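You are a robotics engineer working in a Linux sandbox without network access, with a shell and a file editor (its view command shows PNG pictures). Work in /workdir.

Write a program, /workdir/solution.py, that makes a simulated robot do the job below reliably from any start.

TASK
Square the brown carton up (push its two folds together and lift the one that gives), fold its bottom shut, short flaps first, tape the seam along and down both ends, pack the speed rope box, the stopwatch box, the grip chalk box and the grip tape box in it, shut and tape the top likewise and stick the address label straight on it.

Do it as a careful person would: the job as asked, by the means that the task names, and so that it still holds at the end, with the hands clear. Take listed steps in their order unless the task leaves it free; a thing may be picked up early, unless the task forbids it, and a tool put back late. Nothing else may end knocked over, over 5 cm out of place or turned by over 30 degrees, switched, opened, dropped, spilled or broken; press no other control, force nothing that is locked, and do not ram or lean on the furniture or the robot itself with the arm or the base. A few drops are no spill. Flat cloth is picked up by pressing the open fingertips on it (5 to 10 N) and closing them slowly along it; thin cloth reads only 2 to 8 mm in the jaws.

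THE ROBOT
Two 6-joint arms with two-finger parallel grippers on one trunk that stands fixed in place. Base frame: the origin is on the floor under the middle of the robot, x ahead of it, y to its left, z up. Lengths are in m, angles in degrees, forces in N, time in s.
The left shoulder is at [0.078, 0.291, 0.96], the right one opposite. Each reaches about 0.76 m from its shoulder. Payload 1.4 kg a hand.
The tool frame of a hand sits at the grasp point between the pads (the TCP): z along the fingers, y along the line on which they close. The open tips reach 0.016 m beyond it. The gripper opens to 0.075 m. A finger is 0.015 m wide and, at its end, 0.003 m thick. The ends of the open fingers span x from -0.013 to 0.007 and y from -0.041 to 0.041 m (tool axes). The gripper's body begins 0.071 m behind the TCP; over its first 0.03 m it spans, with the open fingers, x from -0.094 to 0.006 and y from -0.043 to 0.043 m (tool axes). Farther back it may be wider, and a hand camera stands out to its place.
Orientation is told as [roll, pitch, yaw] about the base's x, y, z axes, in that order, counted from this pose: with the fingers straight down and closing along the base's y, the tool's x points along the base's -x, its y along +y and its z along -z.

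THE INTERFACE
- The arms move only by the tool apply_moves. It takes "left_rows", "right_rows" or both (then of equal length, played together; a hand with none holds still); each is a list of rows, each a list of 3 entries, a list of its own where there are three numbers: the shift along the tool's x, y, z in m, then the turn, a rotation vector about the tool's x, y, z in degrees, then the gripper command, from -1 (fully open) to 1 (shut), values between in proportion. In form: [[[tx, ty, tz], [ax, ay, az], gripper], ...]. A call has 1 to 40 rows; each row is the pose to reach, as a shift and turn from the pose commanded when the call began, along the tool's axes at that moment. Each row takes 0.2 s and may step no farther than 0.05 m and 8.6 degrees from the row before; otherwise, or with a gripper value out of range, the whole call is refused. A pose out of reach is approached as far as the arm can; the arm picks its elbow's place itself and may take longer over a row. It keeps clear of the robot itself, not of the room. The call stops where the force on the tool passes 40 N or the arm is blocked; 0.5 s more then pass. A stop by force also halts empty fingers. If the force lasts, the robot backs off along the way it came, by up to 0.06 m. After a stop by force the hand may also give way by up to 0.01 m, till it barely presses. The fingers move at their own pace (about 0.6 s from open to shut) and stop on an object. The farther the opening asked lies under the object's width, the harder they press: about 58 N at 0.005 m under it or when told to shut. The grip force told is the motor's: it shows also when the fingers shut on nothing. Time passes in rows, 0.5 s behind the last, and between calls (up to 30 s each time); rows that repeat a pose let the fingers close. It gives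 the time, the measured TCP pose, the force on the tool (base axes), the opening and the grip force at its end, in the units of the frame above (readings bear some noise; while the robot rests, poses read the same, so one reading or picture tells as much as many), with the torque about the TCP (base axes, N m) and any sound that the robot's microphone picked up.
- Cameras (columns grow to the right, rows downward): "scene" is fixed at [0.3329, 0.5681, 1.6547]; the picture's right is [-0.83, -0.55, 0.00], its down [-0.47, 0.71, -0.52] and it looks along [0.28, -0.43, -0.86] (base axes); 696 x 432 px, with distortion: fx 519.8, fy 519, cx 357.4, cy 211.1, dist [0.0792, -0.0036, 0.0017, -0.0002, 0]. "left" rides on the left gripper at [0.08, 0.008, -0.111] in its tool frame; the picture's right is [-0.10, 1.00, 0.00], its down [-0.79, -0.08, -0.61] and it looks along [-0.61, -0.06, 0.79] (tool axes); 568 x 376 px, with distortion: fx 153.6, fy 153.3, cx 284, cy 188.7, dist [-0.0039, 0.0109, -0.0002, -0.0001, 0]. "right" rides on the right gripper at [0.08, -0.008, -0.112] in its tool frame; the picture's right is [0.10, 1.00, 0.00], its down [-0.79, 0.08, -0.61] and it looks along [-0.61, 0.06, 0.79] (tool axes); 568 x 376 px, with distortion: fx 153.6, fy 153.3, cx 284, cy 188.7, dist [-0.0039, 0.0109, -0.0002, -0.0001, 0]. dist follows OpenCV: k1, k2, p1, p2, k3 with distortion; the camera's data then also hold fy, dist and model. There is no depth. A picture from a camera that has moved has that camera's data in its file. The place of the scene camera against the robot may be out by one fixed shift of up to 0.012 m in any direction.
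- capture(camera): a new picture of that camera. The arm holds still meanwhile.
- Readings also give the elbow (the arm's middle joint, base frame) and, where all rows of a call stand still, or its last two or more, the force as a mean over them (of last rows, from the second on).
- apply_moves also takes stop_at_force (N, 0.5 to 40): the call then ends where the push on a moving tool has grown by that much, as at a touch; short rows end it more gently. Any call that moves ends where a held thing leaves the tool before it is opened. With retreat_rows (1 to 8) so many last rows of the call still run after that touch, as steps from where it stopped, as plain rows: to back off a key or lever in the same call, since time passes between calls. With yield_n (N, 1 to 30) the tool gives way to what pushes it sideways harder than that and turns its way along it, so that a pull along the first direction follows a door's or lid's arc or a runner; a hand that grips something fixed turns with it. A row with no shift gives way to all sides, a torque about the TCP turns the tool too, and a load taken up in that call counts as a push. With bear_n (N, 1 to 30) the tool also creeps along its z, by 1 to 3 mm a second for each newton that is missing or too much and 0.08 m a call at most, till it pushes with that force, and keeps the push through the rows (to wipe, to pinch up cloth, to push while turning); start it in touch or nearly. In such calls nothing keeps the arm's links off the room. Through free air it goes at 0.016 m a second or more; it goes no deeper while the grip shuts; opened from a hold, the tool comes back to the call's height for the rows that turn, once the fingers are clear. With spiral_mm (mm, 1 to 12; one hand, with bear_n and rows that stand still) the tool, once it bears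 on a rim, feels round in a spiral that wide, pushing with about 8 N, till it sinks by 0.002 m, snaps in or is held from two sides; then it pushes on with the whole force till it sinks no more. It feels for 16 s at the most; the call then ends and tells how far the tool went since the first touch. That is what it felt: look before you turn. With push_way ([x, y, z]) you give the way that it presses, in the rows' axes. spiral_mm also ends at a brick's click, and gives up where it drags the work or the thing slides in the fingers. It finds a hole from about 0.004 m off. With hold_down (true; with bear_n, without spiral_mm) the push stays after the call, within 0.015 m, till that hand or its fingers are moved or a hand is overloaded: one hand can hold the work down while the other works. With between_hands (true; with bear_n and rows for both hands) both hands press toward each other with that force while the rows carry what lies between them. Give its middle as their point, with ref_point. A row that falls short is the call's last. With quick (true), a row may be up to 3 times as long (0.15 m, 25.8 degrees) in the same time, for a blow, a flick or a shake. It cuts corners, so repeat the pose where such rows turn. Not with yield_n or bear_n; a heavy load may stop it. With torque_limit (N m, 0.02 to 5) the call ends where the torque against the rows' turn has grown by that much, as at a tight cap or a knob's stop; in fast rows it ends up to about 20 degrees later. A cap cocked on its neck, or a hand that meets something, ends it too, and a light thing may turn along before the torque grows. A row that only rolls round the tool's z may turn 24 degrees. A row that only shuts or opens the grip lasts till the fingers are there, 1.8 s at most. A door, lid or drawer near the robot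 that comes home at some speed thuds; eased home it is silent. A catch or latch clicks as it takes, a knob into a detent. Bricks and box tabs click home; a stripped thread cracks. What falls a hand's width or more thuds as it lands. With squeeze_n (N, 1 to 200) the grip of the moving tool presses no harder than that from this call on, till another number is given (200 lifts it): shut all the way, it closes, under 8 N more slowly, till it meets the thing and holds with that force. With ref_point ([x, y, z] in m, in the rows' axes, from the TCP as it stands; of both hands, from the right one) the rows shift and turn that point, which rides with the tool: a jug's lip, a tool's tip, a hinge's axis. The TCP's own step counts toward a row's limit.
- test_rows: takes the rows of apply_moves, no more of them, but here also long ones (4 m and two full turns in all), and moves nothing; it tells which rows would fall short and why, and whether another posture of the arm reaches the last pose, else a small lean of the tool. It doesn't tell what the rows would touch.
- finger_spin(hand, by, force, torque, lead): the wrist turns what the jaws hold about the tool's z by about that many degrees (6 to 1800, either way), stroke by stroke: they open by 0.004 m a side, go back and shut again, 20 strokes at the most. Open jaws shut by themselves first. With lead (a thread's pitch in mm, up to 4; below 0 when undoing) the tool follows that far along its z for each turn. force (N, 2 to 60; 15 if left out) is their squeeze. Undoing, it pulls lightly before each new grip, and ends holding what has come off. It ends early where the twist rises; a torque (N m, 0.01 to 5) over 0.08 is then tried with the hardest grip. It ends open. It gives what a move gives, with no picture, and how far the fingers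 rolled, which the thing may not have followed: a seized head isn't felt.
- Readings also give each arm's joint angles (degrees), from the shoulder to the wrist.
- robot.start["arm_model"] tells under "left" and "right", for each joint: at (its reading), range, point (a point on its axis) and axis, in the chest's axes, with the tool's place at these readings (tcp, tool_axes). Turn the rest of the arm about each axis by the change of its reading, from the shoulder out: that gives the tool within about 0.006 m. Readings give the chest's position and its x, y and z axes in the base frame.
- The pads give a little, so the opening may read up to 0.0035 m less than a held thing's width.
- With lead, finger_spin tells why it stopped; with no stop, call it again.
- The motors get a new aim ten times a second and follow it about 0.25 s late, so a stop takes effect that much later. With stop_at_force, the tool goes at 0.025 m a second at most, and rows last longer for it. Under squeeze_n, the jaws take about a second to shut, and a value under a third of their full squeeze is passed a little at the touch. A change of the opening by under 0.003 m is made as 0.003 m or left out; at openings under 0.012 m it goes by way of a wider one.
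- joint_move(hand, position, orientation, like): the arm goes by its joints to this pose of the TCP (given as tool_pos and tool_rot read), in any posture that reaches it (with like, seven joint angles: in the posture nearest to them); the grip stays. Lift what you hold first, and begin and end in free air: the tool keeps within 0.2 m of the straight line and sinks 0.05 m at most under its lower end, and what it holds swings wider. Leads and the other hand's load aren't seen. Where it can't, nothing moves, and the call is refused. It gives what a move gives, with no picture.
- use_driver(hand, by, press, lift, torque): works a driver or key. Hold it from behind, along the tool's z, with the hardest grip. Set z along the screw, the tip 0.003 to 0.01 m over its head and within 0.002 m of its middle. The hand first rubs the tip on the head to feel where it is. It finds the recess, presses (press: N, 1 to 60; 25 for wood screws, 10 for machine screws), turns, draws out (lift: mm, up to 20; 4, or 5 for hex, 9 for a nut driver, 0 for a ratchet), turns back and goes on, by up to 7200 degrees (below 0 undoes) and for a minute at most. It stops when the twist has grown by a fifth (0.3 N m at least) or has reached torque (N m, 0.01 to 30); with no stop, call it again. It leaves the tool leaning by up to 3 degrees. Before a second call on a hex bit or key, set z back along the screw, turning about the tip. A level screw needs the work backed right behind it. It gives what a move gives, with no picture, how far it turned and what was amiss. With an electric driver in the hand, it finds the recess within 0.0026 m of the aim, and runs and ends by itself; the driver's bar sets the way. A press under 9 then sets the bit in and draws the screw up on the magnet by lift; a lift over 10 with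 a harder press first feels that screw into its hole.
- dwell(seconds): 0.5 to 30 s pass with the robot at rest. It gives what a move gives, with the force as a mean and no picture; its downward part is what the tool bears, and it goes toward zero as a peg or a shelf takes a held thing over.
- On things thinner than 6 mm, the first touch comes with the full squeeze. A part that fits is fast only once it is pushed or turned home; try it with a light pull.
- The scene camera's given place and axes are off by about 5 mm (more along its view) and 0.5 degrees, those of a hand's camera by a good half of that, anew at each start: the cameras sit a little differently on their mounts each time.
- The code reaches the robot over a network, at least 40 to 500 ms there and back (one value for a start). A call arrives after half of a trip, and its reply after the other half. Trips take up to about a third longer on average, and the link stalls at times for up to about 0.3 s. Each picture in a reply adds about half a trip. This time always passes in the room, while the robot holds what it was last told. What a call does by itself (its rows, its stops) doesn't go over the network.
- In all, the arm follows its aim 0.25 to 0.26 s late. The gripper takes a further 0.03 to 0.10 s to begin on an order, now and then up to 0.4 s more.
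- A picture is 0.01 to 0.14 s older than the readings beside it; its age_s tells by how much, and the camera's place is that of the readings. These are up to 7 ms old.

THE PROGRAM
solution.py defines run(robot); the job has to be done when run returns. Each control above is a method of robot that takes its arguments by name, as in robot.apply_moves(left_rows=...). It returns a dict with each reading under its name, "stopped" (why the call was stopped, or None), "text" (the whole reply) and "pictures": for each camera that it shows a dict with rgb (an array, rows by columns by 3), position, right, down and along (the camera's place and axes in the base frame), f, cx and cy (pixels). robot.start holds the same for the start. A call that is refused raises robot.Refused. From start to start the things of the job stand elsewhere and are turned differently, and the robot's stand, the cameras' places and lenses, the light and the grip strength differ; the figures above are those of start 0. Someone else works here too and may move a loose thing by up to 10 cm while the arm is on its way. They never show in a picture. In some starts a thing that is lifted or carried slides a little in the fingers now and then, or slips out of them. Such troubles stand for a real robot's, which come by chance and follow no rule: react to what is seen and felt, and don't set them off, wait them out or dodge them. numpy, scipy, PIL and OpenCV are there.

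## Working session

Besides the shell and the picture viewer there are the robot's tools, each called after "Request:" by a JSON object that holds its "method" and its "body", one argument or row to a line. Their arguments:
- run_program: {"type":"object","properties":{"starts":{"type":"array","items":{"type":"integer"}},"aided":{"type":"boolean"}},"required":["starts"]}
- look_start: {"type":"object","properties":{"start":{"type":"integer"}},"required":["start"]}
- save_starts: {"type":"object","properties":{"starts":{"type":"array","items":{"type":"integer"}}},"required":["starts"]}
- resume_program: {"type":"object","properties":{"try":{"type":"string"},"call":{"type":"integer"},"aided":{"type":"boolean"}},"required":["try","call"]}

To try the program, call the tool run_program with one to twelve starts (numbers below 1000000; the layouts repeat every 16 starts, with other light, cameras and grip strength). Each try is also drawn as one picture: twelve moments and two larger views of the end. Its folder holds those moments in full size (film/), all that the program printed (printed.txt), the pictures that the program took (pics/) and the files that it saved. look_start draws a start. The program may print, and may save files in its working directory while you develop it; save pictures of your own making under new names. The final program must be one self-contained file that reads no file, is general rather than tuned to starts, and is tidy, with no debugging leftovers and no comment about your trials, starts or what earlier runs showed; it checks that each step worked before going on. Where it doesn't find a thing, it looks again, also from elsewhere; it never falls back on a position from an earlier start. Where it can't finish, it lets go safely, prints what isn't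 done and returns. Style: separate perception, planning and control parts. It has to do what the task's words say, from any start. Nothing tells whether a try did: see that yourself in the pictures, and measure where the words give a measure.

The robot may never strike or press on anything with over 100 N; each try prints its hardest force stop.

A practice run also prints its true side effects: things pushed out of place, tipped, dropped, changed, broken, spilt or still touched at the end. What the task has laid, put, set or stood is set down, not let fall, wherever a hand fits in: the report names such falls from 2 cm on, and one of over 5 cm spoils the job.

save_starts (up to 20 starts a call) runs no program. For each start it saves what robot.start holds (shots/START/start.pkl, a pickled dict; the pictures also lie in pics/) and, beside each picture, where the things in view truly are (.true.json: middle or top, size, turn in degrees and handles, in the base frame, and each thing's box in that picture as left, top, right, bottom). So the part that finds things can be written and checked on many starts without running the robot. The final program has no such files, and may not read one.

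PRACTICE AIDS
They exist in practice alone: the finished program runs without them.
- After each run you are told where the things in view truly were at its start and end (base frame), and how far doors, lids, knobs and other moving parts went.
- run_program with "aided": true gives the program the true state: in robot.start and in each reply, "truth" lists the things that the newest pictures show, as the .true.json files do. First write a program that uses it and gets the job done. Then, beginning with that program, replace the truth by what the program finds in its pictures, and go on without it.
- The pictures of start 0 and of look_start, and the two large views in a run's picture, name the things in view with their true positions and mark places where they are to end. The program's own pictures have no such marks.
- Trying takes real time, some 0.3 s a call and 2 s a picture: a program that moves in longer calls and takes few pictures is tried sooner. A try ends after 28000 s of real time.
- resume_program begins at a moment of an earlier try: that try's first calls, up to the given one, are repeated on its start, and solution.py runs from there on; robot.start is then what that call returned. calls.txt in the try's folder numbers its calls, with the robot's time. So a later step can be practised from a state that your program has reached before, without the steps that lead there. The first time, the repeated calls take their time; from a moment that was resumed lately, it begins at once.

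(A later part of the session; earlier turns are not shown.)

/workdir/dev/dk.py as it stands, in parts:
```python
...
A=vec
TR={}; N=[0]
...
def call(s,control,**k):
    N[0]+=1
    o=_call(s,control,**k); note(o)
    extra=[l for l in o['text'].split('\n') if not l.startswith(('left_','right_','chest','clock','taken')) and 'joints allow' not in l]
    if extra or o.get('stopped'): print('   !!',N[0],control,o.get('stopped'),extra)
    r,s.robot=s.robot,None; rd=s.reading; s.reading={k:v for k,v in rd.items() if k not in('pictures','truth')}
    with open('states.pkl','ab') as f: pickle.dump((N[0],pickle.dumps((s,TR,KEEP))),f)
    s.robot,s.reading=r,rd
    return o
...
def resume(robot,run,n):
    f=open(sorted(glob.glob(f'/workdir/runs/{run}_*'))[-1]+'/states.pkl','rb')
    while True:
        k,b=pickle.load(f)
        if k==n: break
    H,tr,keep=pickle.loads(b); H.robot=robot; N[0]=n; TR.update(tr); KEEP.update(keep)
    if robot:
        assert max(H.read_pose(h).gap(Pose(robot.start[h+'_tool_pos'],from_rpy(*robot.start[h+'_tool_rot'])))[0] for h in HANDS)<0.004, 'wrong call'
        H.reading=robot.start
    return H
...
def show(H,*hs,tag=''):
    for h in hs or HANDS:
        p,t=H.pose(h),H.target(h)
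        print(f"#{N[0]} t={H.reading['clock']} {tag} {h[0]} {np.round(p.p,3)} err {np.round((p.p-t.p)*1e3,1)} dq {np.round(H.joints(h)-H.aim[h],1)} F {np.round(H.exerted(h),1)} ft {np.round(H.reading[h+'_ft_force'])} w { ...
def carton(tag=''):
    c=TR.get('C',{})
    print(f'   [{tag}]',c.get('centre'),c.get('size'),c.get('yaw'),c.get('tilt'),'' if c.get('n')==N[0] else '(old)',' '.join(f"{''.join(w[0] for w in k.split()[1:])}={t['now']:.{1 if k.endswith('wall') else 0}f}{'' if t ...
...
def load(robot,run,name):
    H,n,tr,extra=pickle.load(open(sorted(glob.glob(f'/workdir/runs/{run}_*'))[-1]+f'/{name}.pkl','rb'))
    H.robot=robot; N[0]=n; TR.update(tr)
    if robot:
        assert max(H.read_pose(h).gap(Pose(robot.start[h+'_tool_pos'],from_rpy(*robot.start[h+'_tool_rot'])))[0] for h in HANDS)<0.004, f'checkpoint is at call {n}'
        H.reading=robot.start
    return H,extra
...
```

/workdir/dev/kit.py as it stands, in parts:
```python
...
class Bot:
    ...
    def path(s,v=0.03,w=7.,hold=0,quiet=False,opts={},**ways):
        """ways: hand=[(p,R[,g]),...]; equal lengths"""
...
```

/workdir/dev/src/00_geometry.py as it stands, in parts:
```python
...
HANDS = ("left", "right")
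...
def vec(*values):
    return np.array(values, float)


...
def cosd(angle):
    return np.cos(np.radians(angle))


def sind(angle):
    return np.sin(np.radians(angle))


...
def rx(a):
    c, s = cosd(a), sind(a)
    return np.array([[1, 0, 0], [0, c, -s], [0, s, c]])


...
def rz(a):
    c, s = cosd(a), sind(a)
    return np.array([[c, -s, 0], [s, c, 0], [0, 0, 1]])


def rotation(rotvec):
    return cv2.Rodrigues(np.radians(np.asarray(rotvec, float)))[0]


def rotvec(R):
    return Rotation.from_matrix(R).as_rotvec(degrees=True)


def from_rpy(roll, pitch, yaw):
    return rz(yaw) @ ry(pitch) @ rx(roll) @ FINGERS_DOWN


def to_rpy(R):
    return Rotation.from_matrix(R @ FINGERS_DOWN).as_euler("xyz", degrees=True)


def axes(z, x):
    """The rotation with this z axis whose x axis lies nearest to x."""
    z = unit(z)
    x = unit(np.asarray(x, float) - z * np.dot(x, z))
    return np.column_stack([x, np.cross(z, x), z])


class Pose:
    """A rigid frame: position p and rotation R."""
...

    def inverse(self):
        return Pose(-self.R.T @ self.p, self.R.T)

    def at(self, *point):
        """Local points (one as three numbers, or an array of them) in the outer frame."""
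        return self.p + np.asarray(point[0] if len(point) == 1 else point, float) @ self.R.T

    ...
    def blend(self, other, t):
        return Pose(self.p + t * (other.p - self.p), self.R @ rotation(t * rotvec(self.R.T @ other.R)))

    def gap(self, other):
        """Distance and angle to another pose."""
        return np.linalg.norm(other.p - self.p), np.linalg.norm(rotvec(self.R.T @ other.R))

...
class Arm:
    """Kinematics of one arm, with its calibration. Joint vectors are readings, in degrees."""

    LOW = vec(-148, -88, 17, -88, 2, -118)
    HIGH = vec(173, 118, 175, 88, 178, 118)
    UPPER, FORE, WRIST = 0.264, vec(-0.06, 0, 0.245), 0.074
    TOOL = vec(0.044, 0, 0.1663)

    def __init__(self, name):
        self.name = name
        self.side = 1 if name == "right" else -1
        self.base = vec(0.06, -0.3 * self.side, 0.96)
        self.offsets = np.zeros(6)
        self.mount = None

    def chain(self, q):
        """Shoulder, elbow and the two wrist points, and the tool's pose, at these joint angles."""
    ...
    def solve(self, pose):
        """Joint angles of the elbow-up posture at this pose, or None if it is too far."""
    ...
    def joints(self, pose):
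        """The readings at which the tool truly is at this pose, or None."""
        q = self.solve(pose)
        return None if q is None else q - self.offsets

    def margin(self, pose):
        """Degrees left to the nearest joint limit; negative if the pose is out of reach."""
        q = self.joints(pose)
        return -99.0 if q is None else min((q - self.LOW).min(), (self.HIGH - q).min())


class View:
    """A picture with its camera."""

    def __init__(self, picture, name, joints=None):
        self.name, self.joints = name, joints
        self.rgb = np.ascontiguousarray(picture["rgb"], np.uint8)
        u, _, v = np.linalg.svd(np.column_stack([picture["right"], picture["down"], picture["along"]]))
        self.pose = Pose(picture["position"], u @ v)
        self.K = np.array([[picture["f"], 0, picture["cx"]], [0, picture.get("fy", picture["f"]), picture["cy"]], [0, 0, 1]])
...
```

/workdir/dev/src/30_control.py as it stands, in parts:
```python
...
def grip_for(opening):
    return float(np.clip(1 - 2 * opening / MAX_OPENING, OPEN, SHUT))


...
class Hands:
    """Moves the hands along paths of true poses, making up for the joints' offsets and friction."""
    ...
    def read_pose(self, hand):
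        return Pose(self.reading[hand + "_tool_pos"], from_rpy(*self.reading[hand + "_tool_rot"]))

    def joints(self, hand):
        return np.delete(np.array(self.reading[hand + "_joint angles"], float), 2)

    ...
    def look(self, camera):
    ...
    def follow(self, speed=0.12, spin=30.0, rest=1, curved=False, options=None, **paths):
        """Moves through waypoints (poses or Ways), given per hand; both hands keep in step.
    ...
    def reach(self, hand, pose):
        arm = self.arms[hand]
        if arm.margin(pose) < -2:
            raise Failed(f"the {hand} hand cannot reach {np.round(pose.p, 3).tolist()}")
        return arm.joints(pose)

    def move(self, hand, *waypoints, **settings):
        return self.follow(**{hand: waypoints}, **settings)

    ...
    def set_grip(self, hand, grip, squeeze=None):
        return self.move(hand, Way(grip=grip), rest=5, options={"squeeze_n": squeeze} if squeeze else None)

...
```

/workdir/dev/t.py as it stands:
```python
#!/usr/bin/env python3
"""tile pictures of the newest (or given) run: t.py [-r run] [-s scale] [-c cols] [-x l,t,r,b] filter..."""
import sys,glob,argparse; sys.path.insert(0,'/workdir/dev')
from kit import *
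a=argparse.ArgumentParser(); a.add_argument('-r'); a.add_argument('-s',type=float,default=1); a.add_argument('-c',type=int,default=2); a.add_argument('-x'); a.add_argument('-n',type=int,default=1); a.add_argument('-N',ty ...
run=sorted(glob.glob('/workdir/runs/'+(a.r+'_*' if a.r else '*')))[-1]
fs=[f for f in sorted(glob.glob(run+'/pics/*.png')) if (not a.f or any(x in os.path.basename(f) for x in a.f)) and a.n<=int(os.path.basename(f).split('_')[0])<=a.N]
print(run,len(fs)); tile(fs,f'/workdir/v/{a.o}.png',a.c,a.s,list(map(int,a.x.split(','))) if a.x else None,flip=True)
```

```bash
cd /workdir; head -8 runs/029_start9/printed.txt | cut -c1-600; cat > solution.py <<'E'
import sys; sys.path.insert(0,'/workdir/dev')
from dk import *
def run(robot):
    H=Hands(robot); arm=H.arms['right']; rng=np.random.default_rng(0)
    H.follow(curved=True,left=[Pose(A(0.2,0.55,1.0),from_rpy(0,0,60))],right=[Pose(A(0.4,-0.2,0.98),from_rpy(0,-30,0))])
    out=[]
    while len(out)<400:
        R=rz(rng.uniform(-30,70))@ry(rng.uniform(-90,-10))@rx(rng.uniform(-30,30))@FINGERS_DOWN@rz(rng.uniform(-115,115))
        P=Pose(A(rng.uniform(0.2,0.36),rng.uniform(-0.25,0.1),rng.uniform(0.76,1.02)),R)
        if arm.margin(P)<3: continue
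        Q=P+A(0.14,-0.03,0)
        if arm.margin(Q)<3: continue
        back=H.sent['right'].inverse(); ps=[Q.blend(P,t) for t in np.linspace(0,1,8)]
        rows=[[(back@p).p.tolist(),rotvec((back@p).R).tolist(),-1] for p in ps]
        t=robot.test_rows(right_rows=rows)
        out.append((ps,{k:v for k,v in t.items() if k not in('pictures','truth')}))
        if len(out)<6: print(t['text'][:500])
    pickle.dump(out,open('probe.pkl','wb'))
E
```

```text
[(np.float64(0.7403680499720111), np.float64(18.863046016256163)), (np.float64(0.7403680499720111), np.float64(16.183328734374868))]
   !! 40 apply_moves None ["left hand out of reach, approached as far as the arm can: row 5 (row 5: the arm would meet the robot's body; short by 0.015 m and 2.0 degrees)", "right hand out of reach, approached as far as the arm can: row 5 (row 5: the arm would meet the robot's body; short by 0.014 m and 1.0 degrees)"]
   !! 43 apply_moves None ["left hand out of reach, approached as far as the arm can: row 1 (row 1: the arm would meet the robot's body; short by 0.014 m and 2.0 degrees)", "right hand out of reach, approached as far as the arm can: row 1 (row 1: the arm would meet the robot's body; short by 0.013 m and 2.0 degrees)"]
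[0.386, 0.002, 0.724] y-91.0 t0 wall=79.6
#46 t=75.6  l [0.256 0.098 0.86 ] err [ 0.2  0.8 -0. ] dq [-0.1 -0.1  0.1  0.   0.   0. ] F [-0.3  0.   0.3] ft [1. 1. 0.] w 0.04
#46 t=75.6  r [ 0.254 -0.113  0.859] err [ 0.1 -0.2 -0.1] dq [-0.1  0.   0.   0.  -0.1  0. ] F [-0.4 -0.1  0.5] ft [-0. -0. -1.] w 0.04
   !! 47 apply_moves None ["left hand out of reach, approached as far as the arm can: row 1 (row 1: the arm would meet the robot's body; short by 0.017 m and 3.0 degrees)", "right hand out of reach, approached as far as the arm can: row 1 (row 1: the arm would meet the robot's body; short by 0.016 m and 2.0 degrees)"]
#49 t=79.2  l [0.256 0.098 0.86 ] err [ 0.4 -0.3  0.4] dq [-0.1 -0.1  0.  -0.1 -0.1  0. ] F [-0.2 -0.   0.4] ft [-1. -0. -0.] w 0.0
```

Request:
{"method": "run_program", "body": {
  "starts": [9],
  "aided": true
}}

```text
start 9: the program ran to its end; ended at 90 s after 401 calls; force stops 0; side effects: none; picture: runs/030_start9/film.png
truly, at the start (base frame, m): brown carton middle [0.385, 0.005, 0.724], turned -90.0 degrees; speed rope box middle [0.447, 0.346, 0.738], turned 101.0 degrees; brown carton inside top [0.343, 0.005, 0.8], turned -90.0 degrees; stopwatch box middle [0.315, 0.2, 0.734], turned 3.0 degrees; grip chalk box middle [0.476, 0.181, 0.738], turned 15.0 degrees; grip tape box middle [0.598, 0.126, 0.737], turned -85.0 degrees; address label middle [0.586, -0.26, 0.795], turned -90.0 degrees; red tape gun middle [0.414, -0.426, 0.749], turned 10.0 degrees; brown carton left bottom flap middle [0.303, 0.03, 0.73], turned to 0.0 degrees (shut 90.0, open 0.0); brown carton left wall middle [0.385, 0.03, 0.73], turned to 2.0 degrees (shut 90.0, open 0.0); brown carton front bottom flap middle [0.299, 0.005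, 0.724], turned to 0.0 degrees (shut 90.0, open 0.0); brown carton left top flap middle [0.467, 0.03, 0.73], turned to 0.0 degrees (shut 90.0, open 0.0); brown carton front top flap middle [0.471, 0.005, 0.724], turned to 0.0 degrees (shut 90.0, open 0.0); brown carton right bottom flap middle [0.303, -0.17, 0.726], turned to -0.0 degrees (shut 90.0, open 0.0); game ball middle [0.305, -0.715, 0.733], turned 90.0 degrees; brown carton right wall middle [0.385, -0.17, 0.726], turned to 2.0 degrees (shut 90.0, open 0.0)
truly, at the end (base frame, m): brown carton middle [0.385, 0.005, 0.724], turned -90.0 degrees; speed rope box middle [0.447, 0.346, 0.738], turned 101.0 degrees; brown carton inside top [0.343, 0.005, 0.8], turned -90.0 degrees; stopwatch box middle [0.315, 0.2, 0.734], turned 3.0 degrees; grip chalk box middle [0.476, 0.181, 0.738], turned 15.0 degrees; grip tape box middle [0.598, 0.126, 0.737], turned -85.0 degrees; address label middle [0.586, -0.26, 0.795], turned -90.0 degrees; brown carton back wall middle [0.385, -0.145, 0.733], turned to 178.0 degrees (shut 90.0, open 0.0); brown carton back top flap middle [0.471, -0.145, 0.733], turned to 0.0 degrees (shut 90.0, open 0.0); brown carton back bottom flap middle [0.299, -0.145, 0.733], turned to 0.0 degrees (shut 90.0, open 0.0); red tape gun middle [0.414, -0.426, 0.749], turned 10.0 degrees; label feeder middle [0.626, -0.26, 0.757], turned -90.0 degrees; brown carton front top flap middle [0.471, 0.005, 0.724], turned to 0.0 degrees (shut 90.0, open 0.0); brown carton left wall middle [0.385, 0.03, 0.73], turned to 2.0 degrees (shut 90.0, open 0.0); brown carton front bottom flap middle [0.299, 0.005, 0.724], turned to 0.0 degrees (shut 90.0, open 0.0); brown carton left top flap middle [0.467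, 0.03, 0.73], turned to 0.0 degrees (shut 90.0, open 0.0)
truly, parts that move: brown carton left bottom flap turns from 90 (shut) to 0 (open) degrees: 0 at the start, 0 to 0 on the way, 0 at the end; brown carton left wall turns from 90 (shut) to 0 (open) degrees: 2 at the start, 2 to 2 on the way, 2 at the end; brown carton front bottom flap turns from 90 (shut) to 0 (open) degrees: 0 at the start, 0 to 0 on the way, 0 at the end; brown carton left top flap turns from 90 (shut) to 0 (open) degrees: 0 at the start, 0 to 0 on the way, 0 at the end; brown carton front top flap turns from 90 (shut) to 0 (open) degrees: 0 at the start, 0 to 0 on the way, 0 at the end; brown carton right bottom flap turns from 90 (shut) to 0 (open) degrees: -0 at the start, -0 to -0 on the way, -0 at the end; brown carton right wall turns from 90 (shut) to 0 (open) degrees: 2 at the start, 2 to 2 on the way, 2 at the end; brown carton back wall turns from 90 (shut) to 0 (open) degrees: 178 at the start, 178 to 178 on the way, 178 at the end
every row is in reach
right hand would fall short: row 4, 5, 6, 7, 8 (row 4: the arm would meet the robot's body; short by 0.005 m and 0.0 degrees; no clear posture reaches the last pose from here; it does with the tool turned by [-29.0, 8.0, 2.0] degrees about the base axes)
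every row is in reach
every row is in reach
right hand would fall short: row 5, 6, 7, 8 (row 5: the arm would meet the robot's body; short by 0.017 m and 0.0 degrees; no clear posture reaches the last pose from here; it does with the tool turned by [-5.0, 29.0, 4.0] degrees about the base axes)
```

```bash
cd /workdir; cat > dev/an11.py <<'E'
import sys,re; sys.path.insert(0,'/workdir/dev')
from dk import *
D=pickle.load(open('runs/030_start9/probe.pkl','rb')); arm=Arm('right')
data=[]
import collections; why=collections.Counter()
for ps,t in D:
    m=re.search(r'short: row ([\d, ]+)\(row \d+: ([^;]*)',t['text'])
    first=int(m.group(1).split(',')[0]) if m else 99
    if m: why[m.group(2)]+=1
    if m and 'body' not in m.group(2): continue
    if first==1: continue
    for k,p in enumerate(ps[:first]): 
        q=arm.solve(p)
        if q is not None: data.append((q,k+1==first))
print(why,len(data),sum(b for q,b in data))
def pts(q):
    (s,e,w,c),T=arm.chain(q)
    return dict(fore=[e+(w-e)*t for t in (0,.25,.5,.75)],wrist=[w],cuff=[c],roll=[c+T.R[:,2]*0.05],cam=[T.at(0.085,0,-0.12)],body=[T.at(-0.044,0,-0.09)])
P=[pts(q) for q,b in data]; bad=np.array([b for q,b in data])
im=np.full((700,1400,3),255,np.uint8)
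for j,n in enumerate(('wrist','cuff','roll')):
  for pas in (0,1):
    for p,b in zip(P,bad):
        if b!=pas: continue
        v=p[n][0]; col=(0,0,255) if b else (0,160,0)
        cv2.circle(im,(int(j*460+(v[0]+0.05)*1000),int(120-v[1]*700)),2,col,-1)
        cv2.circle(im,(int(j*460+(v[0]+0.05)*1000),int(690-(v[2]-0.75)*700)),2,col,-1)
  for x in (0,0.1,0.2): cv2.line(im,(int(j*460+(x+0.05)*1000),0),(int(j*460+(x+0.05)*1000),700),(200,200,200))
cv2.imwrite('v/a.png',im)
pickle.dump((data),open('dev/cal/trunk.pkl','wb'))
E
python3 dev/an11.py
```

```text
Counter({"the arm would meet the robot's body": 76}) 3042 74
```

View /workdir/v/a.png

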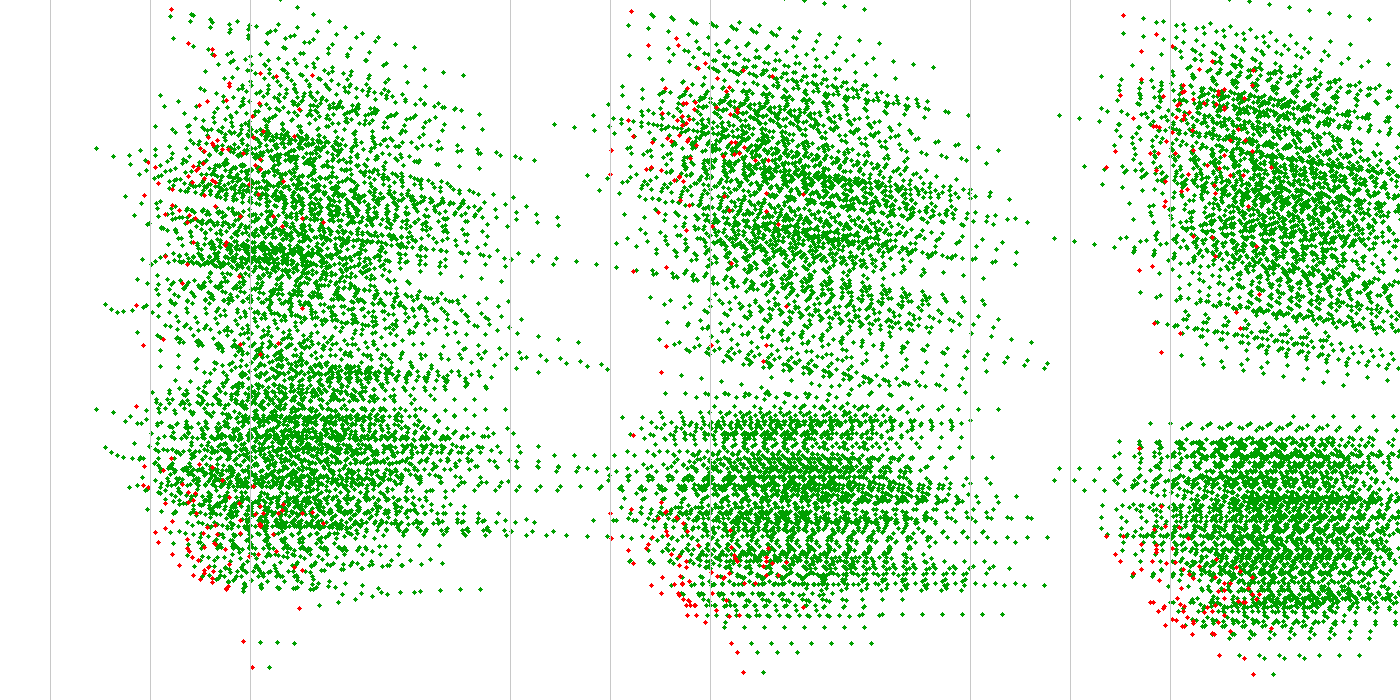

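```bash
cd /workdir; cat > dev/an12.py <<'E'
import sys; sys.path.insert(0,'/workdir/dev')
from dk import *
from scipy.optimize import minimize
data=pickle.load(open('dev/cal/trunk.pkl','rb')); arm=Arm('right')
def pts(q):
    (s,e,w,c),T=arm.chain(q)
    return [w,c,c+T.R[:,2]*0.04,T.at(0.08,0,-0.125),T.at(-0.06,0.03,-0.09),T.at(-0.06,-0.03,-0.09),(e+w)/2]
P=np.array([pts(q) for q,b in data]); bad=np.array([b for q,b in data])
def dist(v):
    d=np.maximum(np.stack([P[...,0]-v[0],abs(P[...,1])-v[1],P[...,2]-v[2]],-1),-9)
    return np.linalg.norm(np.maximum(d,0),axis=-1)+np.minimum(d.max(-1),0)-v[3:]
def cost(v):
    m=dist(v).min(1); return np.logaddexp(0,np.where(bad,m,-m)/0.003)@np.where(bad,5,1)
best=None; rng=np.random.default_rng(0)
for i in range(12):
    r=minimize(cost,np.r_[rng.uniform(0.05,0.14),rng.uniform(0.1,0.35),rng.uniform(0.85,1.0),[0.04]*7],method='Powell',options=dict(maxfev=4000))
    if best is None or r.fun<best.fun: best=r
v=best.x; print(best.fun,v); m=dist(v)
print(np.sort(m.min(1)[bad]).round(3)); print(np.sort(m.min(1)[~bad])[:30].round(3)); print(np.bincount(m.argmin(1)[bad]))
E
python3 dev/an12.py
```

```text
496.07626308062834 [   0.1026    0.2671    0.8298    0.1046    0.0958 -155.415     0.0789    0.1053    0.1135   -4.1028]
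[-0.037 -0.033 -0.03  -0.029 -0.027 -0.027 -0.026 -0.024 -0.024 -0.023 -0.023 -0.022 -0.021 -0.021 -0.02  -0.02  -0.02  -0.019 -0.019 -0.017 -0.016 -0.015 -0.014 -0.014 -0.013 -0.013 -0.013 -0.013
 -0.012 -0.012 -0.012 -0.012 -0.011 -0.011 -0.011 -0.011 -0.01  -0.01  -0.01  -0.01  -0.01  -0.009 -0.009 -0.008 -0.008 -0.008 -0.007 -0.007 -0.007 -0.007 -0.006 -0.006 -0.006 -0.006 -0.005 -0.005
 -0.005 -0.005 -0.005 -0.005 -0.005 -0.004 -0.002 -0.002 -0.002  0.001  0.002  0.003  0.003  0.005  0.009  0.014  0.057  0.084]
[-0.024 -0.023 -0.023 -0.02  -0.02  -0.017 -0.017 -0.016 -0.016 -0.015 -0.015 -0.015 -0.013 -0.012 -0.012 -0.011 -0.011 -0.01  -0.01  -0.009 -0.009 -0.008 -0.008 -0.008 -0.007 -0.007 -0.006 -0.006
 -0.006 -0.005]
[ 9  4  0 43 17  1]
```

```bash
cd /workdir; python3 - <<'E'
import re
p='dev/src/00_geometry.py'; s=open(p).read()
old=s[s.index("    def margin(self, pose):"):s.index("class View:")]
new='''    def clearance(self, q):
        """About how far the wrist and the hand stay from the trunk."""
        (_, _, wrist, cuff), tool = self.chain(q + self.offsets)
        points = np.array([wrist, cuff, *tool.at([(0.08, 0, -0.125), (-0.06, 0.03, -0.09), (-0.06, -0.03, -0.09)])])
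        points[:, 1] = abs(points[:, 1])
        return (np.linalg.norm(np.maximum(points - self.TRUNK, 0), axis=1) - (0.105, 0.096, 0.08, 0.11, 0.11)).min()

    def margin(self, pose):
        """Degrees left to the nearest joint limit (or to the trunk); negative if the pose is out of reach."""
        q = self.joints(pose)
        return -99.0 if q is None else min((q - self.LOW).min(), (self.HIGH - q).min(), 300 * self.clearance(q))


'''
s=s.replace(old,new).replace("    TOOL = vec(0.044, 0, 0.1663)\n","    TOOL = vec(0.044, 0, 0.1663)\n    TRUNK = vec(0.103, 0.267, 0.83)\n")
open(p,'w').write(s)
E
cat > dev/an13.py <<'E'
import sys; sys.path.insert(0,'/workdir/dev')
from dk import *
import itertools
arms={h:Arm(h) for h in HANDS}
def tool(T,bend,w0,lam,cam,depth=0.055):
    F=T@Pose((w0,-0.048,0.073),rx(-bend))
    return F@Pose((0,-depth,0),axes((-sind(lam),cosd(lam),0),(cam,0,0)))
def onedge(e,yaw,phi):
    R=rz(yaw)@rx(-phi); return Pose(e-R@A(0,0.123,-0.075),R)
if __name__=='__main__':
 for x0,y0,yaw in ((0.385,0,-90),(0.366,0,-72),(0.40,-0.02,-109),(0.52,-0.12,-96),(0.435,-0.14,-70)):
  for endyaw,xe in ((-90,0.46),(-60,0.46),(-90,0.5)):
    res=[]
    for h,w0,lam,cam in itertools.product(HANDS,(-0.05,0,0.05),(-40,-20,0,20,40),(1,-1)):
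        T0=Pose((x0,y0,0.797),rz(yaw)); e=A(xe,-0.07,0.722)-0.075*rz(endyaw)[:,1]
        ps=[tool(T0,45,w0,lam,cam,0.09)+A(0,0,-0.04),tool(T0,45,w0,lam,cam),tool(onedge(e,endyaw,35),15,w0,lam,cam),tool(onedge(e,endyaw,55),0,w0,lam,cam),tool(onedge(e,endyaw,80),0,w0,lam,cam),tool(onedge(e,endyaw,80),0,w0,lam,cam,0.1)]
        m=[arms[h].margin(p) for p in ps]; res.append((round(min(m)),h,w0,lam,cam,np.round(m).astype(int).tolist()))
    print(x0,y0,yaw,endyaw,xe,sorted(res)[::-1][:2])
E
python3 dev/an13.py
```

```text
0.385 0 -90 -90 0.46 [(9, 'right', 0.05, 40, 1, [9, 17, 29, 46, 34, 24]), (9, 'right', 0.05, 20, 1, [9, 17, 38, 55, 22, 12])]
0.385 0 -90 -60 0.46 [(9, 'left', 0, -40, -1, [9, 17, 42, 59, 49, 37]), (9, 'left', -0.05, -40, -1, [9, 17, 39, 54, 57, 47])]
0.385 0 -90 -90 0.5 [(9, 'right', 0.05, 40, 1, [9, 17, 33, 48, 27, 17]), (9, 'right', 0, 40, 1, [9, 17, 37, 54, 29, 19])]
0.366 0 -72 -90 0.46 [(13, 'right', 0.05, 40, -1, [13, 20, 16, 19, 21, 21]), (10, 'right', 0.05, 40, 1, [10, 17, 29, 46, 34, 24])]
0.366 0 -72 -60 0.46 [(7, 'left', 0, -40, -1, [7, 14, 42, 59, 49, 37]), (5, 'left', -0.05, -40, -1, [5, 12, 39, 54, 57, 47])]
0.366 0 -72 -90 0.5 [(13, 'right', 0.05, 40, -1, [13, 20, 18, 20, 22, 22]), (10, 'right', 0.05, 40, 1, [10, 17, 33, 48, 27, 17])]
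0.4 -0.02 -109 -90 0.46 [(18, 'left', -0.05, -40, -1, [18, 25, 38, 57, 38, 28]), (16, 'right', -0.05, 40, 1, [16, 24, 38, 55, 38, 29])]
0.4 -0.02 -109 -60 0.46 [(18, 'left', -0.05, -40, -1, [18, 25, 39, 54, 57, 47]), (14, 'left', 0, -40, -1, [14, 22, 42, 59, 49, 37])]
0.4 -0.02 -109 -90 0.5 [(16, 'right', -0.05, 40, 1, [16, 24, 43, 59, 29, 17]), (13, 'right', 0, 40, 1, [13, 21, 37, 54, 29, 19])]
0.52 -0.12 -96 -90 0.46 [(29, 'right', -0.05, 40, 1, [34, 40, 38, 55, 38, 29]), (28, 'left', -0.05, -40, -1, [41, 50, 38, 57, 38, 28])]
0.52 -0.12 -96 -60 0.46 [(39, 'left', -0.05, -40, -1, [41, 50, 39, 54, 57, 47]), (37, 'left', 0, -40, -1, [39, 48, 42, 59, 49, 37])]
0.52 -0.12 -96 -90 0.5 [(19, 'right', 0, 40, 1, [27, 34, 37, 54, 29, 19]), (18, 'right', 0.05, 40, -1, [21, 22, 18, 20, 22, 22])]
0.435 -0.14 -70 -90 0.46 [(16, 'right', 0.05, 40, -1, [31, 31, 16, 19, 21, 21]), (16, 'left', -0.05, -40, -1, [16, 25, 38, 57, 38, 28])]
0.435 -0.14 -70 -60 0.46 [(20, 'left', 0, -40, -1, [20, 28, 42, 59, 49, 37]), (16, 'left', -0.05, -40, -1, [16, 25, 39, 54, 57, 47])]
0.435 -0.14 -70 -90 0.5 [(18, 'right', 0.05, 40, -1, [31, 31, 18, 20, 22, 22]), (15, 'right', -0.05, 40, 1, [15, 21, 43, 59, 29, 17])]
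```

```bash
cd /workdir; cat > solution.py <<'E'
import sys; sys.path.insert(0,'/workdir/dev')
from dk import *
from an13 import tool,onedge
def run(robot):
    H=resume(robot,'025',38); a=79.6; h='right'
    C=Pose(TR['C']['centre'],rz(TR['C']['yaw'])); C.p[2]=0.722
    T0=Pose(C.at(0.146*cosd(a),0,0.002+0.146*sind(a)-0.073),C.R)
    g=lambda T,bend,depth=0.055: tool(T,bend,0.0,30,1,depth)
    P=g(T0,45); back=-C.R[:,1]
    H.move(h,Way(P+0.04*back+0.06*Z-0.12*Y,OPEN),P+0.04*back-0.015*Z,curved=True); H.move(h,P-0.015*Z,speed=0.06); H.look(h); carton()
    H.move(h,Way(P,grip_for(0.03)),speed=0.04); H.set_grip(h,SHUT,20); show(H,h); H.look(h); carton(); H.look('left')
    H.load[h]=(0.7,A(0,0,0))
    e0=T0.at(0,0.123,0); e0[2]=0.722; yaw=-90; e1=A(0.45-0.075,-0.06,0.722)
    def T(phi,t,lift): return onedge(e0+t*(e1-e0)+lift*Z,C.yaw+t*(yaw-C.yaw),phi)
    for phi,t,lift,bend,f in ((20,0.3,0,30,0),(33,0.7,0.005,15,0),(33,1,0.005,10,0),(35,1,0,10,1),(50,1,0,0,2),(65,1,0,0,2),(80,1,0,0,1)):
        H.move(h,Way(g(T(phi,t,lift),bend),push=-f*Z),speed=0.08,rest=2); H.look('scene'); print(phi,T(phi,t,lift).at(0,0,-0.073),end=''); carton()
    show(H,h); H.load[h]=None
    H.move(h,*[Way(grip=grip_for(w),push=FREE) for w in (0.015,0.03,0.045,0.06,0.075)],rest=2); H.look('scene'); carton()
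    H.move(h,g(T(84,1,0),0,0.11),speed=0.06); H.look(h); H.look('left'); H.look('scene'); carton()
E
```

```text
(no output)
```

Request:
{"method": "resume_program", "body": {
  "try": "025_start9",
  "call": 38,
  "aided": true
}}

```text
start 9: the program crashed; ended at 66 s after 0 calls; force stops 0; side effects: none; picture: runs/031_start9/film.png
truly, at the start (base frame, m): brown carton middle [0.385, 0.005, 0.724], turned -90.0 degrees; speed rope box middle [0.447, 0.346, 0.738], turned 101.0 degrees; brown carton inside top [0.343, 0.005, 0.8], turned -90.0 degrees; stopwatch box middle [0.315, 0.2, 0.734], turned 3.0 degrees; grip chalk box middle [0.476, 0.181, 0.738], turned 15.0 degrees; grip tape box middle [0.598, 0.126, 0.737], turned -85.0 degrees; address label middle [0.586, -0.26, 0.795], turned -90.0 degrees; red tape gun middle [0.414, -0.426, 0.749], turned 10.0 degrees; brown carton left bottom flap middle [0.303, 0.03, 0.73], turned to 0.0 degrees (shut 90.0, open 0.0); brown carton left wall middle [0.385, 0.03, 0.73], turned to 2.0 degrees (shut 90.0, open 0.0); brown carton front bottom flap middle [0.299, 0.005, 0.724], turned to 0.0 degrees (shut 90.0, open 0.0); brown carton left top flap middle [0.467, 0.03, 0.73], turned to 0.0 degrees (shut 90.0, open 0.0); brown carton front top flap middle [0.471, 0.005, 0.724], turned to 0.0 degrees (shut 90.0, open 0.0); brown carton right bottom flap middle [0.303, -0.17, 0.726], turned to -0.0 degrees (shut 90.0, open 0.0); game ball middle [0.305, -0.715, 0.733], turned 90.0 degrees; brown carton right wall middle [0.385, -0.17, 0.726], turned to 2.0 degrees (shut 90.0, open 0.0)
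truly, at the end (base frame, m): speed rope box middle [0.447, 0.346, 0.738], turned 101.0 degrees; stopwatch box middle [0.315, 0.2, 0.734], turned 3.0 degrees; grip chalk box middle [0.476, 0.181, 0.738], turned 15.0 degrees; grip tape box middle [0.598, 0.126, 0.737], turned -85.0 degrees; address label middle [0.586, -0.26, 0.795], turned -90.0 degrees; brown carton right wall middle [0.383, -0.113, 0.799], turned to 79.6 degrees (shut 90.0, open 0.0); brown carton back wall middle [0.385, -0.024, 0.875], turned to 100.4 degrees (shut 90.0, open 0.0); brown carton right bottom flap middle [0.301, -0.111, 0.799], turned to -0.0 degrees (shut 90.0, open 0.0); brown carton right top flap middle [0.466, -0.115, 0.799], turned to -0.0 degrees (shut 90.0, open 0.0); brown carton back bottom flap middle [0.299, -0.023, 0.875], turned to 0.0 degrees (shut 90.0, open 0.0); brown carton back top flap middle [0.471, -0.026, 0.875], turned to 0.0 degrees (shut 90.0, open 0.0); brown carton front bottom flap middle [0.299, 0.004, 0.724], turned to 0.0 degrees (shut 90.0, open 0.0); brown carton left wall middle [0.388, 0.091, 0.8], turned to 79.6 degrees (shut 90.0, open 0.0); brown carton left bottom flap middle [0.305, 0.092, 0.8], turned to 0.0 degrees (shut 90.0, open 0.0); brown carton left top flap middle [0.47, 0.089, 0.8], turned to 0.0 degrees (shut 90.0, open 0.0); label feeder middle [0.626, -0.26, 0.757], turned -90.0 degrees
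truly, parts that move: brown carton left bottom flap turns from 90 (shut) to 0 (open) degrees: 0 at the start, 0 to 0 on the way, 0 at the end; brown carton left wall turns from 90 (shut) to 0 (open) degrees: 2 at the start, 2 to 79.6 on the way, 79.6 at the end; brown carton front bottom flap turns from 90 (shut) to 0 (open) degrees: 0 at the start, 0 to 0 on the way, 0 at the end; brown carton left top flap turns from 90 (shut) to 0 (open) degrees: 0 at the start, 0 to 0 on the way, 0 at the end; brown carton front top flap turns from 90 (shut) to 0 (open) degrees: 0 at the start, 0 to 0 on the way, 0 at the end; brown carton right bottom flap turns from 90 (shut) to 0 (open) degrees: -0 at the start, -0 to -0 on the way, -0 at the end; brown carton right wall turns from 90 (shut) to 0 (open) degrees: 2 at the start, 2 to 79.6 on the way, 79.6 at the end; brown carton back wall turns from 90 (shut) to 0 (open) degrees: 100.4 at the start, 100.4 to 100.4 on the way, 100.4 at the end
Traceback (most recent call last):
  File "solution.py", line 10, in run
    H.move(h,Way(P+0.04*back+0.06*Z-0.12*Y,OPEN),P+0.04*back-0.015*Z,curved=True); H.move(h,P-0.015*Z,speed=0.06); H.look(h); carton()
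                 ~~~~~~~~~~~~~~~~~~^~~~~~~
TypeError: unsupported operand type(s) for -: 'Pose' and 'float'
```

```bash
cd /workdir; python3 - <<'E'
p='dev/src/00_geometry.py'; s=open(p).read()
s=s.replace('''    def inverse(self):''','''    def __sub__(self, shift):
        return Pose(self.p - shift, self.R)

    def inverse(self):''')
open(p,'w').write(s)
p='dev/dk.py'; s=open(p).read()
s=s.replace('''    if robot:
        assert max(H.read_pose(h).gap(Pose(robot.start[h+'_tool_pos'],from_rpy(*robot.start[h+'_tool_rot'])))[0] for h in HANDS)<0.004, 'wrong call\'''','''    if hasattr(robot,'MOCK'): robot.begin(H)
    elif robot:
        assert max(H.read_pose(h).gap(Pose(robot.start[h+'_tool_pos'],from_rpy(*robot.start[h+'_tool_rot'])))[0] for h in HANDS)<0.004, 'wrong call\'''')
open(p,'w').write(s)
E
cat > dev/mock.py <<'E'
"""dry run of solution.py on a kinematic stand-in: catches crashes and unreachable poses"""
import sys,os,runpy,io,contextlib,traceback; sys.path.insert(0,'/workdir/dev')
from dk import *
class Mock:
    MOCK=True
    class Refused(Exception): pass
    def __init__(s):
        s.start=pickle.load(open('/workdir/shots/9/start.pkl','rb')); s.pics=s.start['pictures']; s.r=dict(s.start); s.arms={h:Arm(h) for h in HANDS}
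        s.sent={h:Pose(s.r[h+'_tool_pos'],from_rpy(*s.r[h+'_tool_rot'])) for h in HANDS}; s.low=99
    def begin(s,H): s.r=dict(H.reading); s.sent=dict(H.sent); s.start=s.r
    def reply(s): return dict(s.r,stopped=None,text='')
    def put(s,h,P):
        s.sent[h]=P; q=s.arms[h].solve(P); s.r[h+'_tool_pos']=P.p.tolist(); s.r[h+'_tool_rot']=to_rpy(P.R).tolist()
        if q is not None: s.r[h+'_joint angles']=np.insert(q,2,0).tolist()
    def apply_moves(s,**k):
        for h in HANDS:
            if h+'_rows' in k:
                t,r,g=k[h+'_rows'][-1]; s.put(h,s.sent[h]@Pose(t,rotation(r))); s.r[h+'_width']=(1-g)*0.0375; n=len(k[h+'_rows'])
        s.r['clock']=round(s.r['clock']+0.2*n+0.7,1); return s.reply()
    def joint_move(s,hand,position,orientation,like=None): s.put(hand,Pose(position,from_rpy(*orientation))); return s.reply()
    def dwell(s,seconds): return s.reply()
    def test_rows(s,**k): return dict(text='every row is in reach',stopped=None)
    def capture(s,camera): return dict(pictures={camera:s.pics[camera]},stopped=None,text='')
os.makedirs('/tmp/mock',exist_ok=True); os.chdir('/tmp/mock')
if os.path.exists('states.pkl'): os.remove('states.pkl')
out=io.StringIO(); m=Mock()
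try:
    with contextlib.redirect_stdout(out): runpy.run_path('/workdir/solution.py')['run'](m)
    print('mock ok, calls',N[0],'clock',m.r['clock'])
except BaseException: print(out.getvalue()[-300:]); print(traceback.format_exc()[-900:])
if '-v' in sys.argv: print(out.getvalue())
E
python3 dev/mock.py
```

```text
mock ok, calls 65 clock 92.2
```

Request:
{"method": "resume_program", "body": {
  "try": "025_start9",
  "call": 38,
  "aided": true
}}

```text
start 9: the program crashed; ended at 66 s after 0 calls; force stops 0; side effects: none; picture: runs/032_start9/film.png
truly, at the start (base frame, m): brown carton middle [0.385, 0.005, 0.724], turned -90.0 degrees; speed rope box middle [0.447, 0.346, 0.738], turned 101.0 degrees; brown carton inside top [0.343, 0.005, 0.8], turned -90.0 degrees; stopwatch box middle [0.315, 0.2, 0.734], turned 3.0 degrees; grip chalk box middle [0.476, 0.181, 0.738], turned 15.0 degrees; grip tape box middle [0.598, 0.126, 0.737], turned -85.0 degrees; address label middle [0.586, -0.26, 0.795], turned -90.0 degrees; red tape gun middle [0.414, -0.426, 0.749], turned 10.0 degrees; brown carton left bottom flap middle [0.303, 0.03, 0.73], turned to 0.0 degrees (shut 90.0, open 0.0); brown carton left wall middle [0.385, 0.03, 0.73], turned to 2.0 degrees (shut 90.0, open 0.0); brown carton front bottom flap middle [0.299, 0.005, 0.724], turned to 0.0 degrees (shut 90.0, open 0.0); brown carton left top flap middle [0.467, 0.03, 0.73], turned to 0.0 degrees (shut 90.0, open 0.0); brown carton front top flap middle [0.471, 0.005, 0.724], turned to 0.0 degrees (shut 90.0, open 0.0); brown carton right bottom flap middle [0.303, -0.17, 0.726], turned to -0.0 degrees (shut 90.0, open 0.0); game ball middle [0.305, -0.715,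 0.733], turned 90.0 degrees; brown carton right wall middle [0.385, -0.17, 0.726], turned to 2.0 degrees (shut 90.0, open 0.0)
truly, at the end (base frame, m): speed rope box middle [0.447, 0.346, 0.738], turned 101.0 degrees; stopwatch box middle [0.315, 0.2, 0.734], turned 3.0 degrees; grip chalk box middle [0.476, 0.181, 0.738], turned 15.0 degrees; grip tape box middle [0.598, 0.126, 0.737], turned -85.0 degrees; address label middle [0.586, -0.26, 0.795], turned -90.0 degrees; brown carton right wall middle [0.383, -0.113, 0.799], turned to 79.6 degrees (shut 90.0, open 0.0); brown carton back wall middle [0.385, -0.024, 0.875], turned to 100.4 degrees (shut 90.0, open 0.0); brown carton right bottom flap middle [0.301, -0.111, 0.799], turned to -0.0 degrees (shut 90.0, open 0.0); brown carton right top flap middle [0.466, -0.115, 0.799], turned to -0.0 degrees (shut 90.0, open 0.0); brown carton back bottom flap middle [0.299, -0.023, 0.875], turned to 0.0 degrees (shut 90.0, open 0.0); brown carton back top flap middle [0.471, -0.026, 0.875], turned to 0.0 degrees (shut 90.0, open 0.0); brown carton front bottom flap middle [0.299, 0.004, 0.724], turned to 0.0 degrees (shut 90.0, open 0.0); brown carton left wall middle [0.388, 0.091, 0.8], turned to 79.6 degrees (shut 90.0, open 0.0); brown carton left bottom flap middle [0.305, 0.092, 0.8], turned to 0.0 degrees (shut 90.0, open 0.0); brown carton left top flap middle [0.47, 0.089, 0.8], turned to 0.0 degrees (shut 90.0, open 0.0); label feeder middle [0.626, -0.26, 0.757], turned -90.0 degrees
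truly, parts that move: brown carton left bottom flap turns from 90 (shut) to 0 (open) degrees: 0 at the start, 0 to 0 on the way, 0 at the end; brown carton left wall turns from 90 (shut) to 0 (open) degrees: 2 at the start, 2 to 79.6 on the way, 79.6 at the end; brown carton front bottom flap turns from 90 (shut) to 0 (open) degrees: 0 at the start, 0 to 0 on the way, 0 at the end; brown carton left top flap turns from 90 (shut) to 0 (open) degrees: 0 at the start, 0 to 0 on the way, 0 at the end; brown carton front top flap turns from 90 (shut) to 0 (open) degrees: 0 at the start, 0 to 0 on the way, 0 at the end; brown carton right bottom flap turns from 90 (shut) to 0 (open) degrees: -0 at the start, -0 to -0 on the way, -0 at the end; brown carton right wall turns from 90 (shut) to 0 (open) degrees: 2 at the start, 2 to 79.6 on the way, 79.6 at the end; brown carton back wall turns from 90 (shut) to 0 (open) degrees: 100.4 at the start, 100.4 to 100.4 on the way, 100.4 at the end
Traceback (most recent call last):
  File "solution.py", line 5, in run
    H=resume(robot,'025',38); a=79.6; h='right'
  File "/workdir/dev/dk.py", line 30, in resume
    if hasattr(robot,'MOCK'): robot.begin(H)
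                              ~~~~~~~~~~~^^^
TypeError: Robot.__getattr__.<locals>.call() takes 0 positional arguments but 1 was given
```

```bash
cd /workdir; sed -i "s/if hasattr(robot,'MOCK')/if type(robot).__name__=='Mock'/" dev/dk.py; python3 dev/mock.py
```

```text
mock ok, calls 65 clock 92.2
```

Request:
{"method": "resume_program", "body": {
  "try": "025_start9",
  "call": 38,
  "aided": true
}}

```text
start 9: the program ran to its end; ended at 100 s after 27 calls; force stops 0; side effects: none; picture: runs/033_start9/film.png
truly, at the start (base frame, m): brown carton middle [0.385, 0.005, 0.724], turned -90.0 degrees; speed rope box middle [0.447, 0.346, 0.738], turned 101.0 degrees; brown carton inside top [0.343, 0.005, 0.8], turned -90.0 degrees; stopwatch box middle [0.315, 0.2, 0.734], turned 3.0 degrees; grip chalk box middle [0.476, 0.181, 0.738], turned 15.0 degrees; grip tape box middle [0.598, 0.126, 0.737], turned -85.0 degrees; address label middle [0.586, -0.26, 0.795], turned -90.0 degrees; red tape gun middle [0.414, -0.426, 0.749], turned 10.0 degrees; brown carton left bottom flap middle [0.303, 0.03, 0.73], turned to 0.0 degrees (shut 90.0, open 0.0); brown carton left wall middle [0.385, 0.03, 0.73], turned to 2.0 degrees (shut 90.0, open 0.0); brown carton front bottom flap middle [0.299, 0.005, 0.724], turned to 0.0 degrees (shut 90.0, open 0.0); brown carton left top flap middle [0.467, 0.03, 0.73], turned to 0.0 degrees (shut 90.0, open 0.0); brown carton front top flap middle [0.471, 0.005, 0.724], turned to 0.0 degrees (shut 90.0, open 0.0); brown carton right bottom flap middle [0.303, -0.17, 0.726], turned to -0.0 degrees (shut 90.0, open 0.0); game ball middle [0.305, -0.715, 0.733], turned 90.0 degrees; brown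 carton right wall middle [0.385, -0.17, 0.726], turned to 2.0 degrees (shut 90.0, open 0.0)
truly, at the end (base frame, m): brown carton middle [0.374, -0.004, 0.846], turned -91.0 degrees; speed rope box middle [0.447, 0.346, 0.738], turned 101.0 degrees; brown carton inside top [0.45, -0.006, 0.888], turned -91.0 degrees; stopwatch box middle [0.315, 0.2, 0.734], turned 3.0 degrees; grip chalk box middle [0.476, 0.181, 0.738], turned 15.0 degrees; grip tape box middle [0.598, 0.126, 0.737], turned -85.0 degrees; brown carton back bottom flap middle [0.516, -0.059, 0.932], turned to 1.4 degrees (shut 90.0, open 0.0); brown carton right bottom flap middle [0.442, -0.133, 0.928], turned to -0.0 degrees (shut 90.0, open 0.0); brown carton front bottom flap middle [0.374, -0.004, 0.932], turned to 0.0 degrees (shut 90.0, open 0.0); brown carton left bottom flap middle [0.449, 0.07, 0.928], turned to 0.0 degrees (shut 90.0, open 0.0); brown carton back wall middle [0.517, -0.059, 0.846], turned to 110.0 degrees (shut 90.0, open 0.0); brown carton right wall middle [0.442, -0.133, 0.846], turned to 70.0 degrees (shut 90.0, open 0.0); brown carton left wall middle [0.449, 0.07, 0.846], turned to 70.0 degrees (shut 90.0, open 0.0); brown carton back top flap middle [0.517, -0.059, 0.76], turned to 0.0 degrees (shut 90.0, open 0.0); brown carton right top flap middle [0.442, -0.133, 0.764], turned to 0.0 degrees (shut 90.0, open 0.0); brown carton front top flap middle [0.375, -0.004, 0.76], turned to 1.5 degrees (shut 90.0, open 0.0)
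truly, parts that move: brown carton left bottom flap turns from 90 (shut) to 0 (open) degrees: 0 at the start, 0 to 0 on the way, 0 at the end; brown carton left wall turns from 90 (shut) to 0 (open) degrees: 2 at the start, 2 to 79.6 on the way, 70 at the end; brown carton front bottom flap turns from 90 (shut) to 0 (open) degrees: 0 at the start, 0 to 0 on the way, 0 at the end; brown carton left top flap turns from 90 (shut) to 0 (open) degrees: 0 at the start, 0 to 0 on the way, 0 at the end; brown carton front top flap turns from 90 (shut) to 0 (open) degrees: 0 at the start, 0 to 6.4 on the way, 1.5 at the end; brown carton right bottom flap turns from 90 (shut) to 0 (open) degrees: -0 at the start, -0 to -0 on the way, -0 at the end; brown carton right wall turns from 90 (shut) to 0 (open) degrees: 2 at the start, 2 to 79.6 on the way, 70 at the end; brown carton back wall turns from 90 (shut) to 0 (open) degrees: 100.4 at the start, 100.4 to 111.7 on the way, 110 at the end
   [] [0.386, 0.002, 0.724] [0.2, 0.096, 0.004] -91.0 0  bbf=0 btf=0 bw=100.4 fbf=0 ftf=0 lbf=0 ltf=0 lw=79.6 rbf=-0 rtf=-0? rw=79.6
#43 t=77.7  r [ 0.302 -0.024  0.913] err [ 3.6 -0.9  6.5] dq [-0.3 -0.7 -0.4  0.5  0.3 -1.7] F [-0.5  0.5 -0.1] ft [-1.  1. -3.] w 0.0107
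   [] [0.397, 0.004, 0.734] [0.2, 0.096, 0.004] -92.0 7  bbf=-12 btf=0 bw=101.7 fbf=0 ftf=5 lbf=0 ltf=0 lw=78.3 rbf=-0 rtf=-0? rw=78.3
20 [ 0.3536 -0.0351  0.7659]   [] [0.345, 0.024, 0.788] [0.2, 0.096, 0.004] -93.0 35  bbf=-8 btf=0 bw=111.7 fbf=0 ftf=6 lbf=0 ltf=0 lw=68.3 rbf=-0 rtf=-0? rw=68.3
33 [ 0.313  -0.0494  0.7957]   [] [0.311, 0.005, 0.808] [0.2, 0.096, 0.004] -93.0 43  bbf=-2 btf=0 bw=111.2 fbf=0 ftf=2 lbf=0 ltf=0 lw=68.8 rbf=-0 rtf=-0? rw=68.8
33 [ 0.2729 -0.06    0.7957]   [] [0.276, -0.001, 0.799] [0.2, 0.096, 0.004] -92.0 39  bbf=-3 btf=0 bw=111.5 fbf=0 ftf=2? lbf=0 ltf=0 lw=68.5 rbf=-0 rtf=0 rw=68.5
35 [ 0.2754 -0.06    0.7942]   [] [0.278, -0.001, 0.8] [0.2, 0.096, 0.004] -92.0 42  bbf=-0 btf=0 bw=111.1 fbf=0 ftf=2? lbf=0 ltf=0 lw=68.9 rbf=-0 rtf=0 rw=68.9
50 [ 0.2975 -0.06    0.8175]   [] [0.3, -0.002, 0.82] [0.2, 0.096, 0.004] -92.0 56  bbf=6 btf=0 bw=110.9 fbf=0 ftf=6 lbf=0 ltf=0 lw=69.1 rbf=-0 rtf=0? rw=69.1
65 [ 0.3248 -0.06    0.8343]   [] [0.329, -0.003, 0.837] [0.2, 0.096, 0.004] -92.0 70  bbf=6 btf=0 bw=110.0 fbf=0 ftf=5? lbf=0 ltf=0 lw=70.0 rbf=-0 rtf=0 rw=70.0
80 [ 0.3556 -0.06    0.8435]   [] [0.36, -0.004, 0.845] [0.2, 0.096, 0.004] -91.0 84  bbf=5 btf=0 bw=109.8 fbf=0 ftf=5? lbf=0 ltf=0 lw=70.2 rbf=-0 rtf=0 rw=70.2
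#59 t=93.5  r [ 0.487 -0.059  0.974] err [5.6 1.4 4.1] dq [-0.3 -0.1 -0.2 -1.2 -0.4  0.3] F [-0.4 -0.1 -2. ] ft [-6. -2. -1.] w 0.0029
   [] [0.374, -0.004, 0.846] [0.2, 0.096, 0.004] -91.0 90  bbf=1 btf=0 bw=110.0 fbf=0 ftf=2 lbf=0 ltf=0? lw=70.0 rbf=-0 rtf=0 rw=70.0
   [] [0.374, -0.004, 0.846] [0.2, 0.096, 0.004] -91.0 90  bbf=1 btf=0 bw=110.0 fbf=0 ftf=2 lbf=0 ltf=0? lw=70.0 rbf=-0 rtf=0 rw=70.0
```

```bash
cd /workdir
ls runs/033_start9/pics | tail -6; python3 dev/t.py -r 033 -c 2 -n 80
```

```text
078_right.json
078_right.png
079_left.json
079_left.png
080_scene.json
080_scene.png
/workdir/runs/033_start9 1
```

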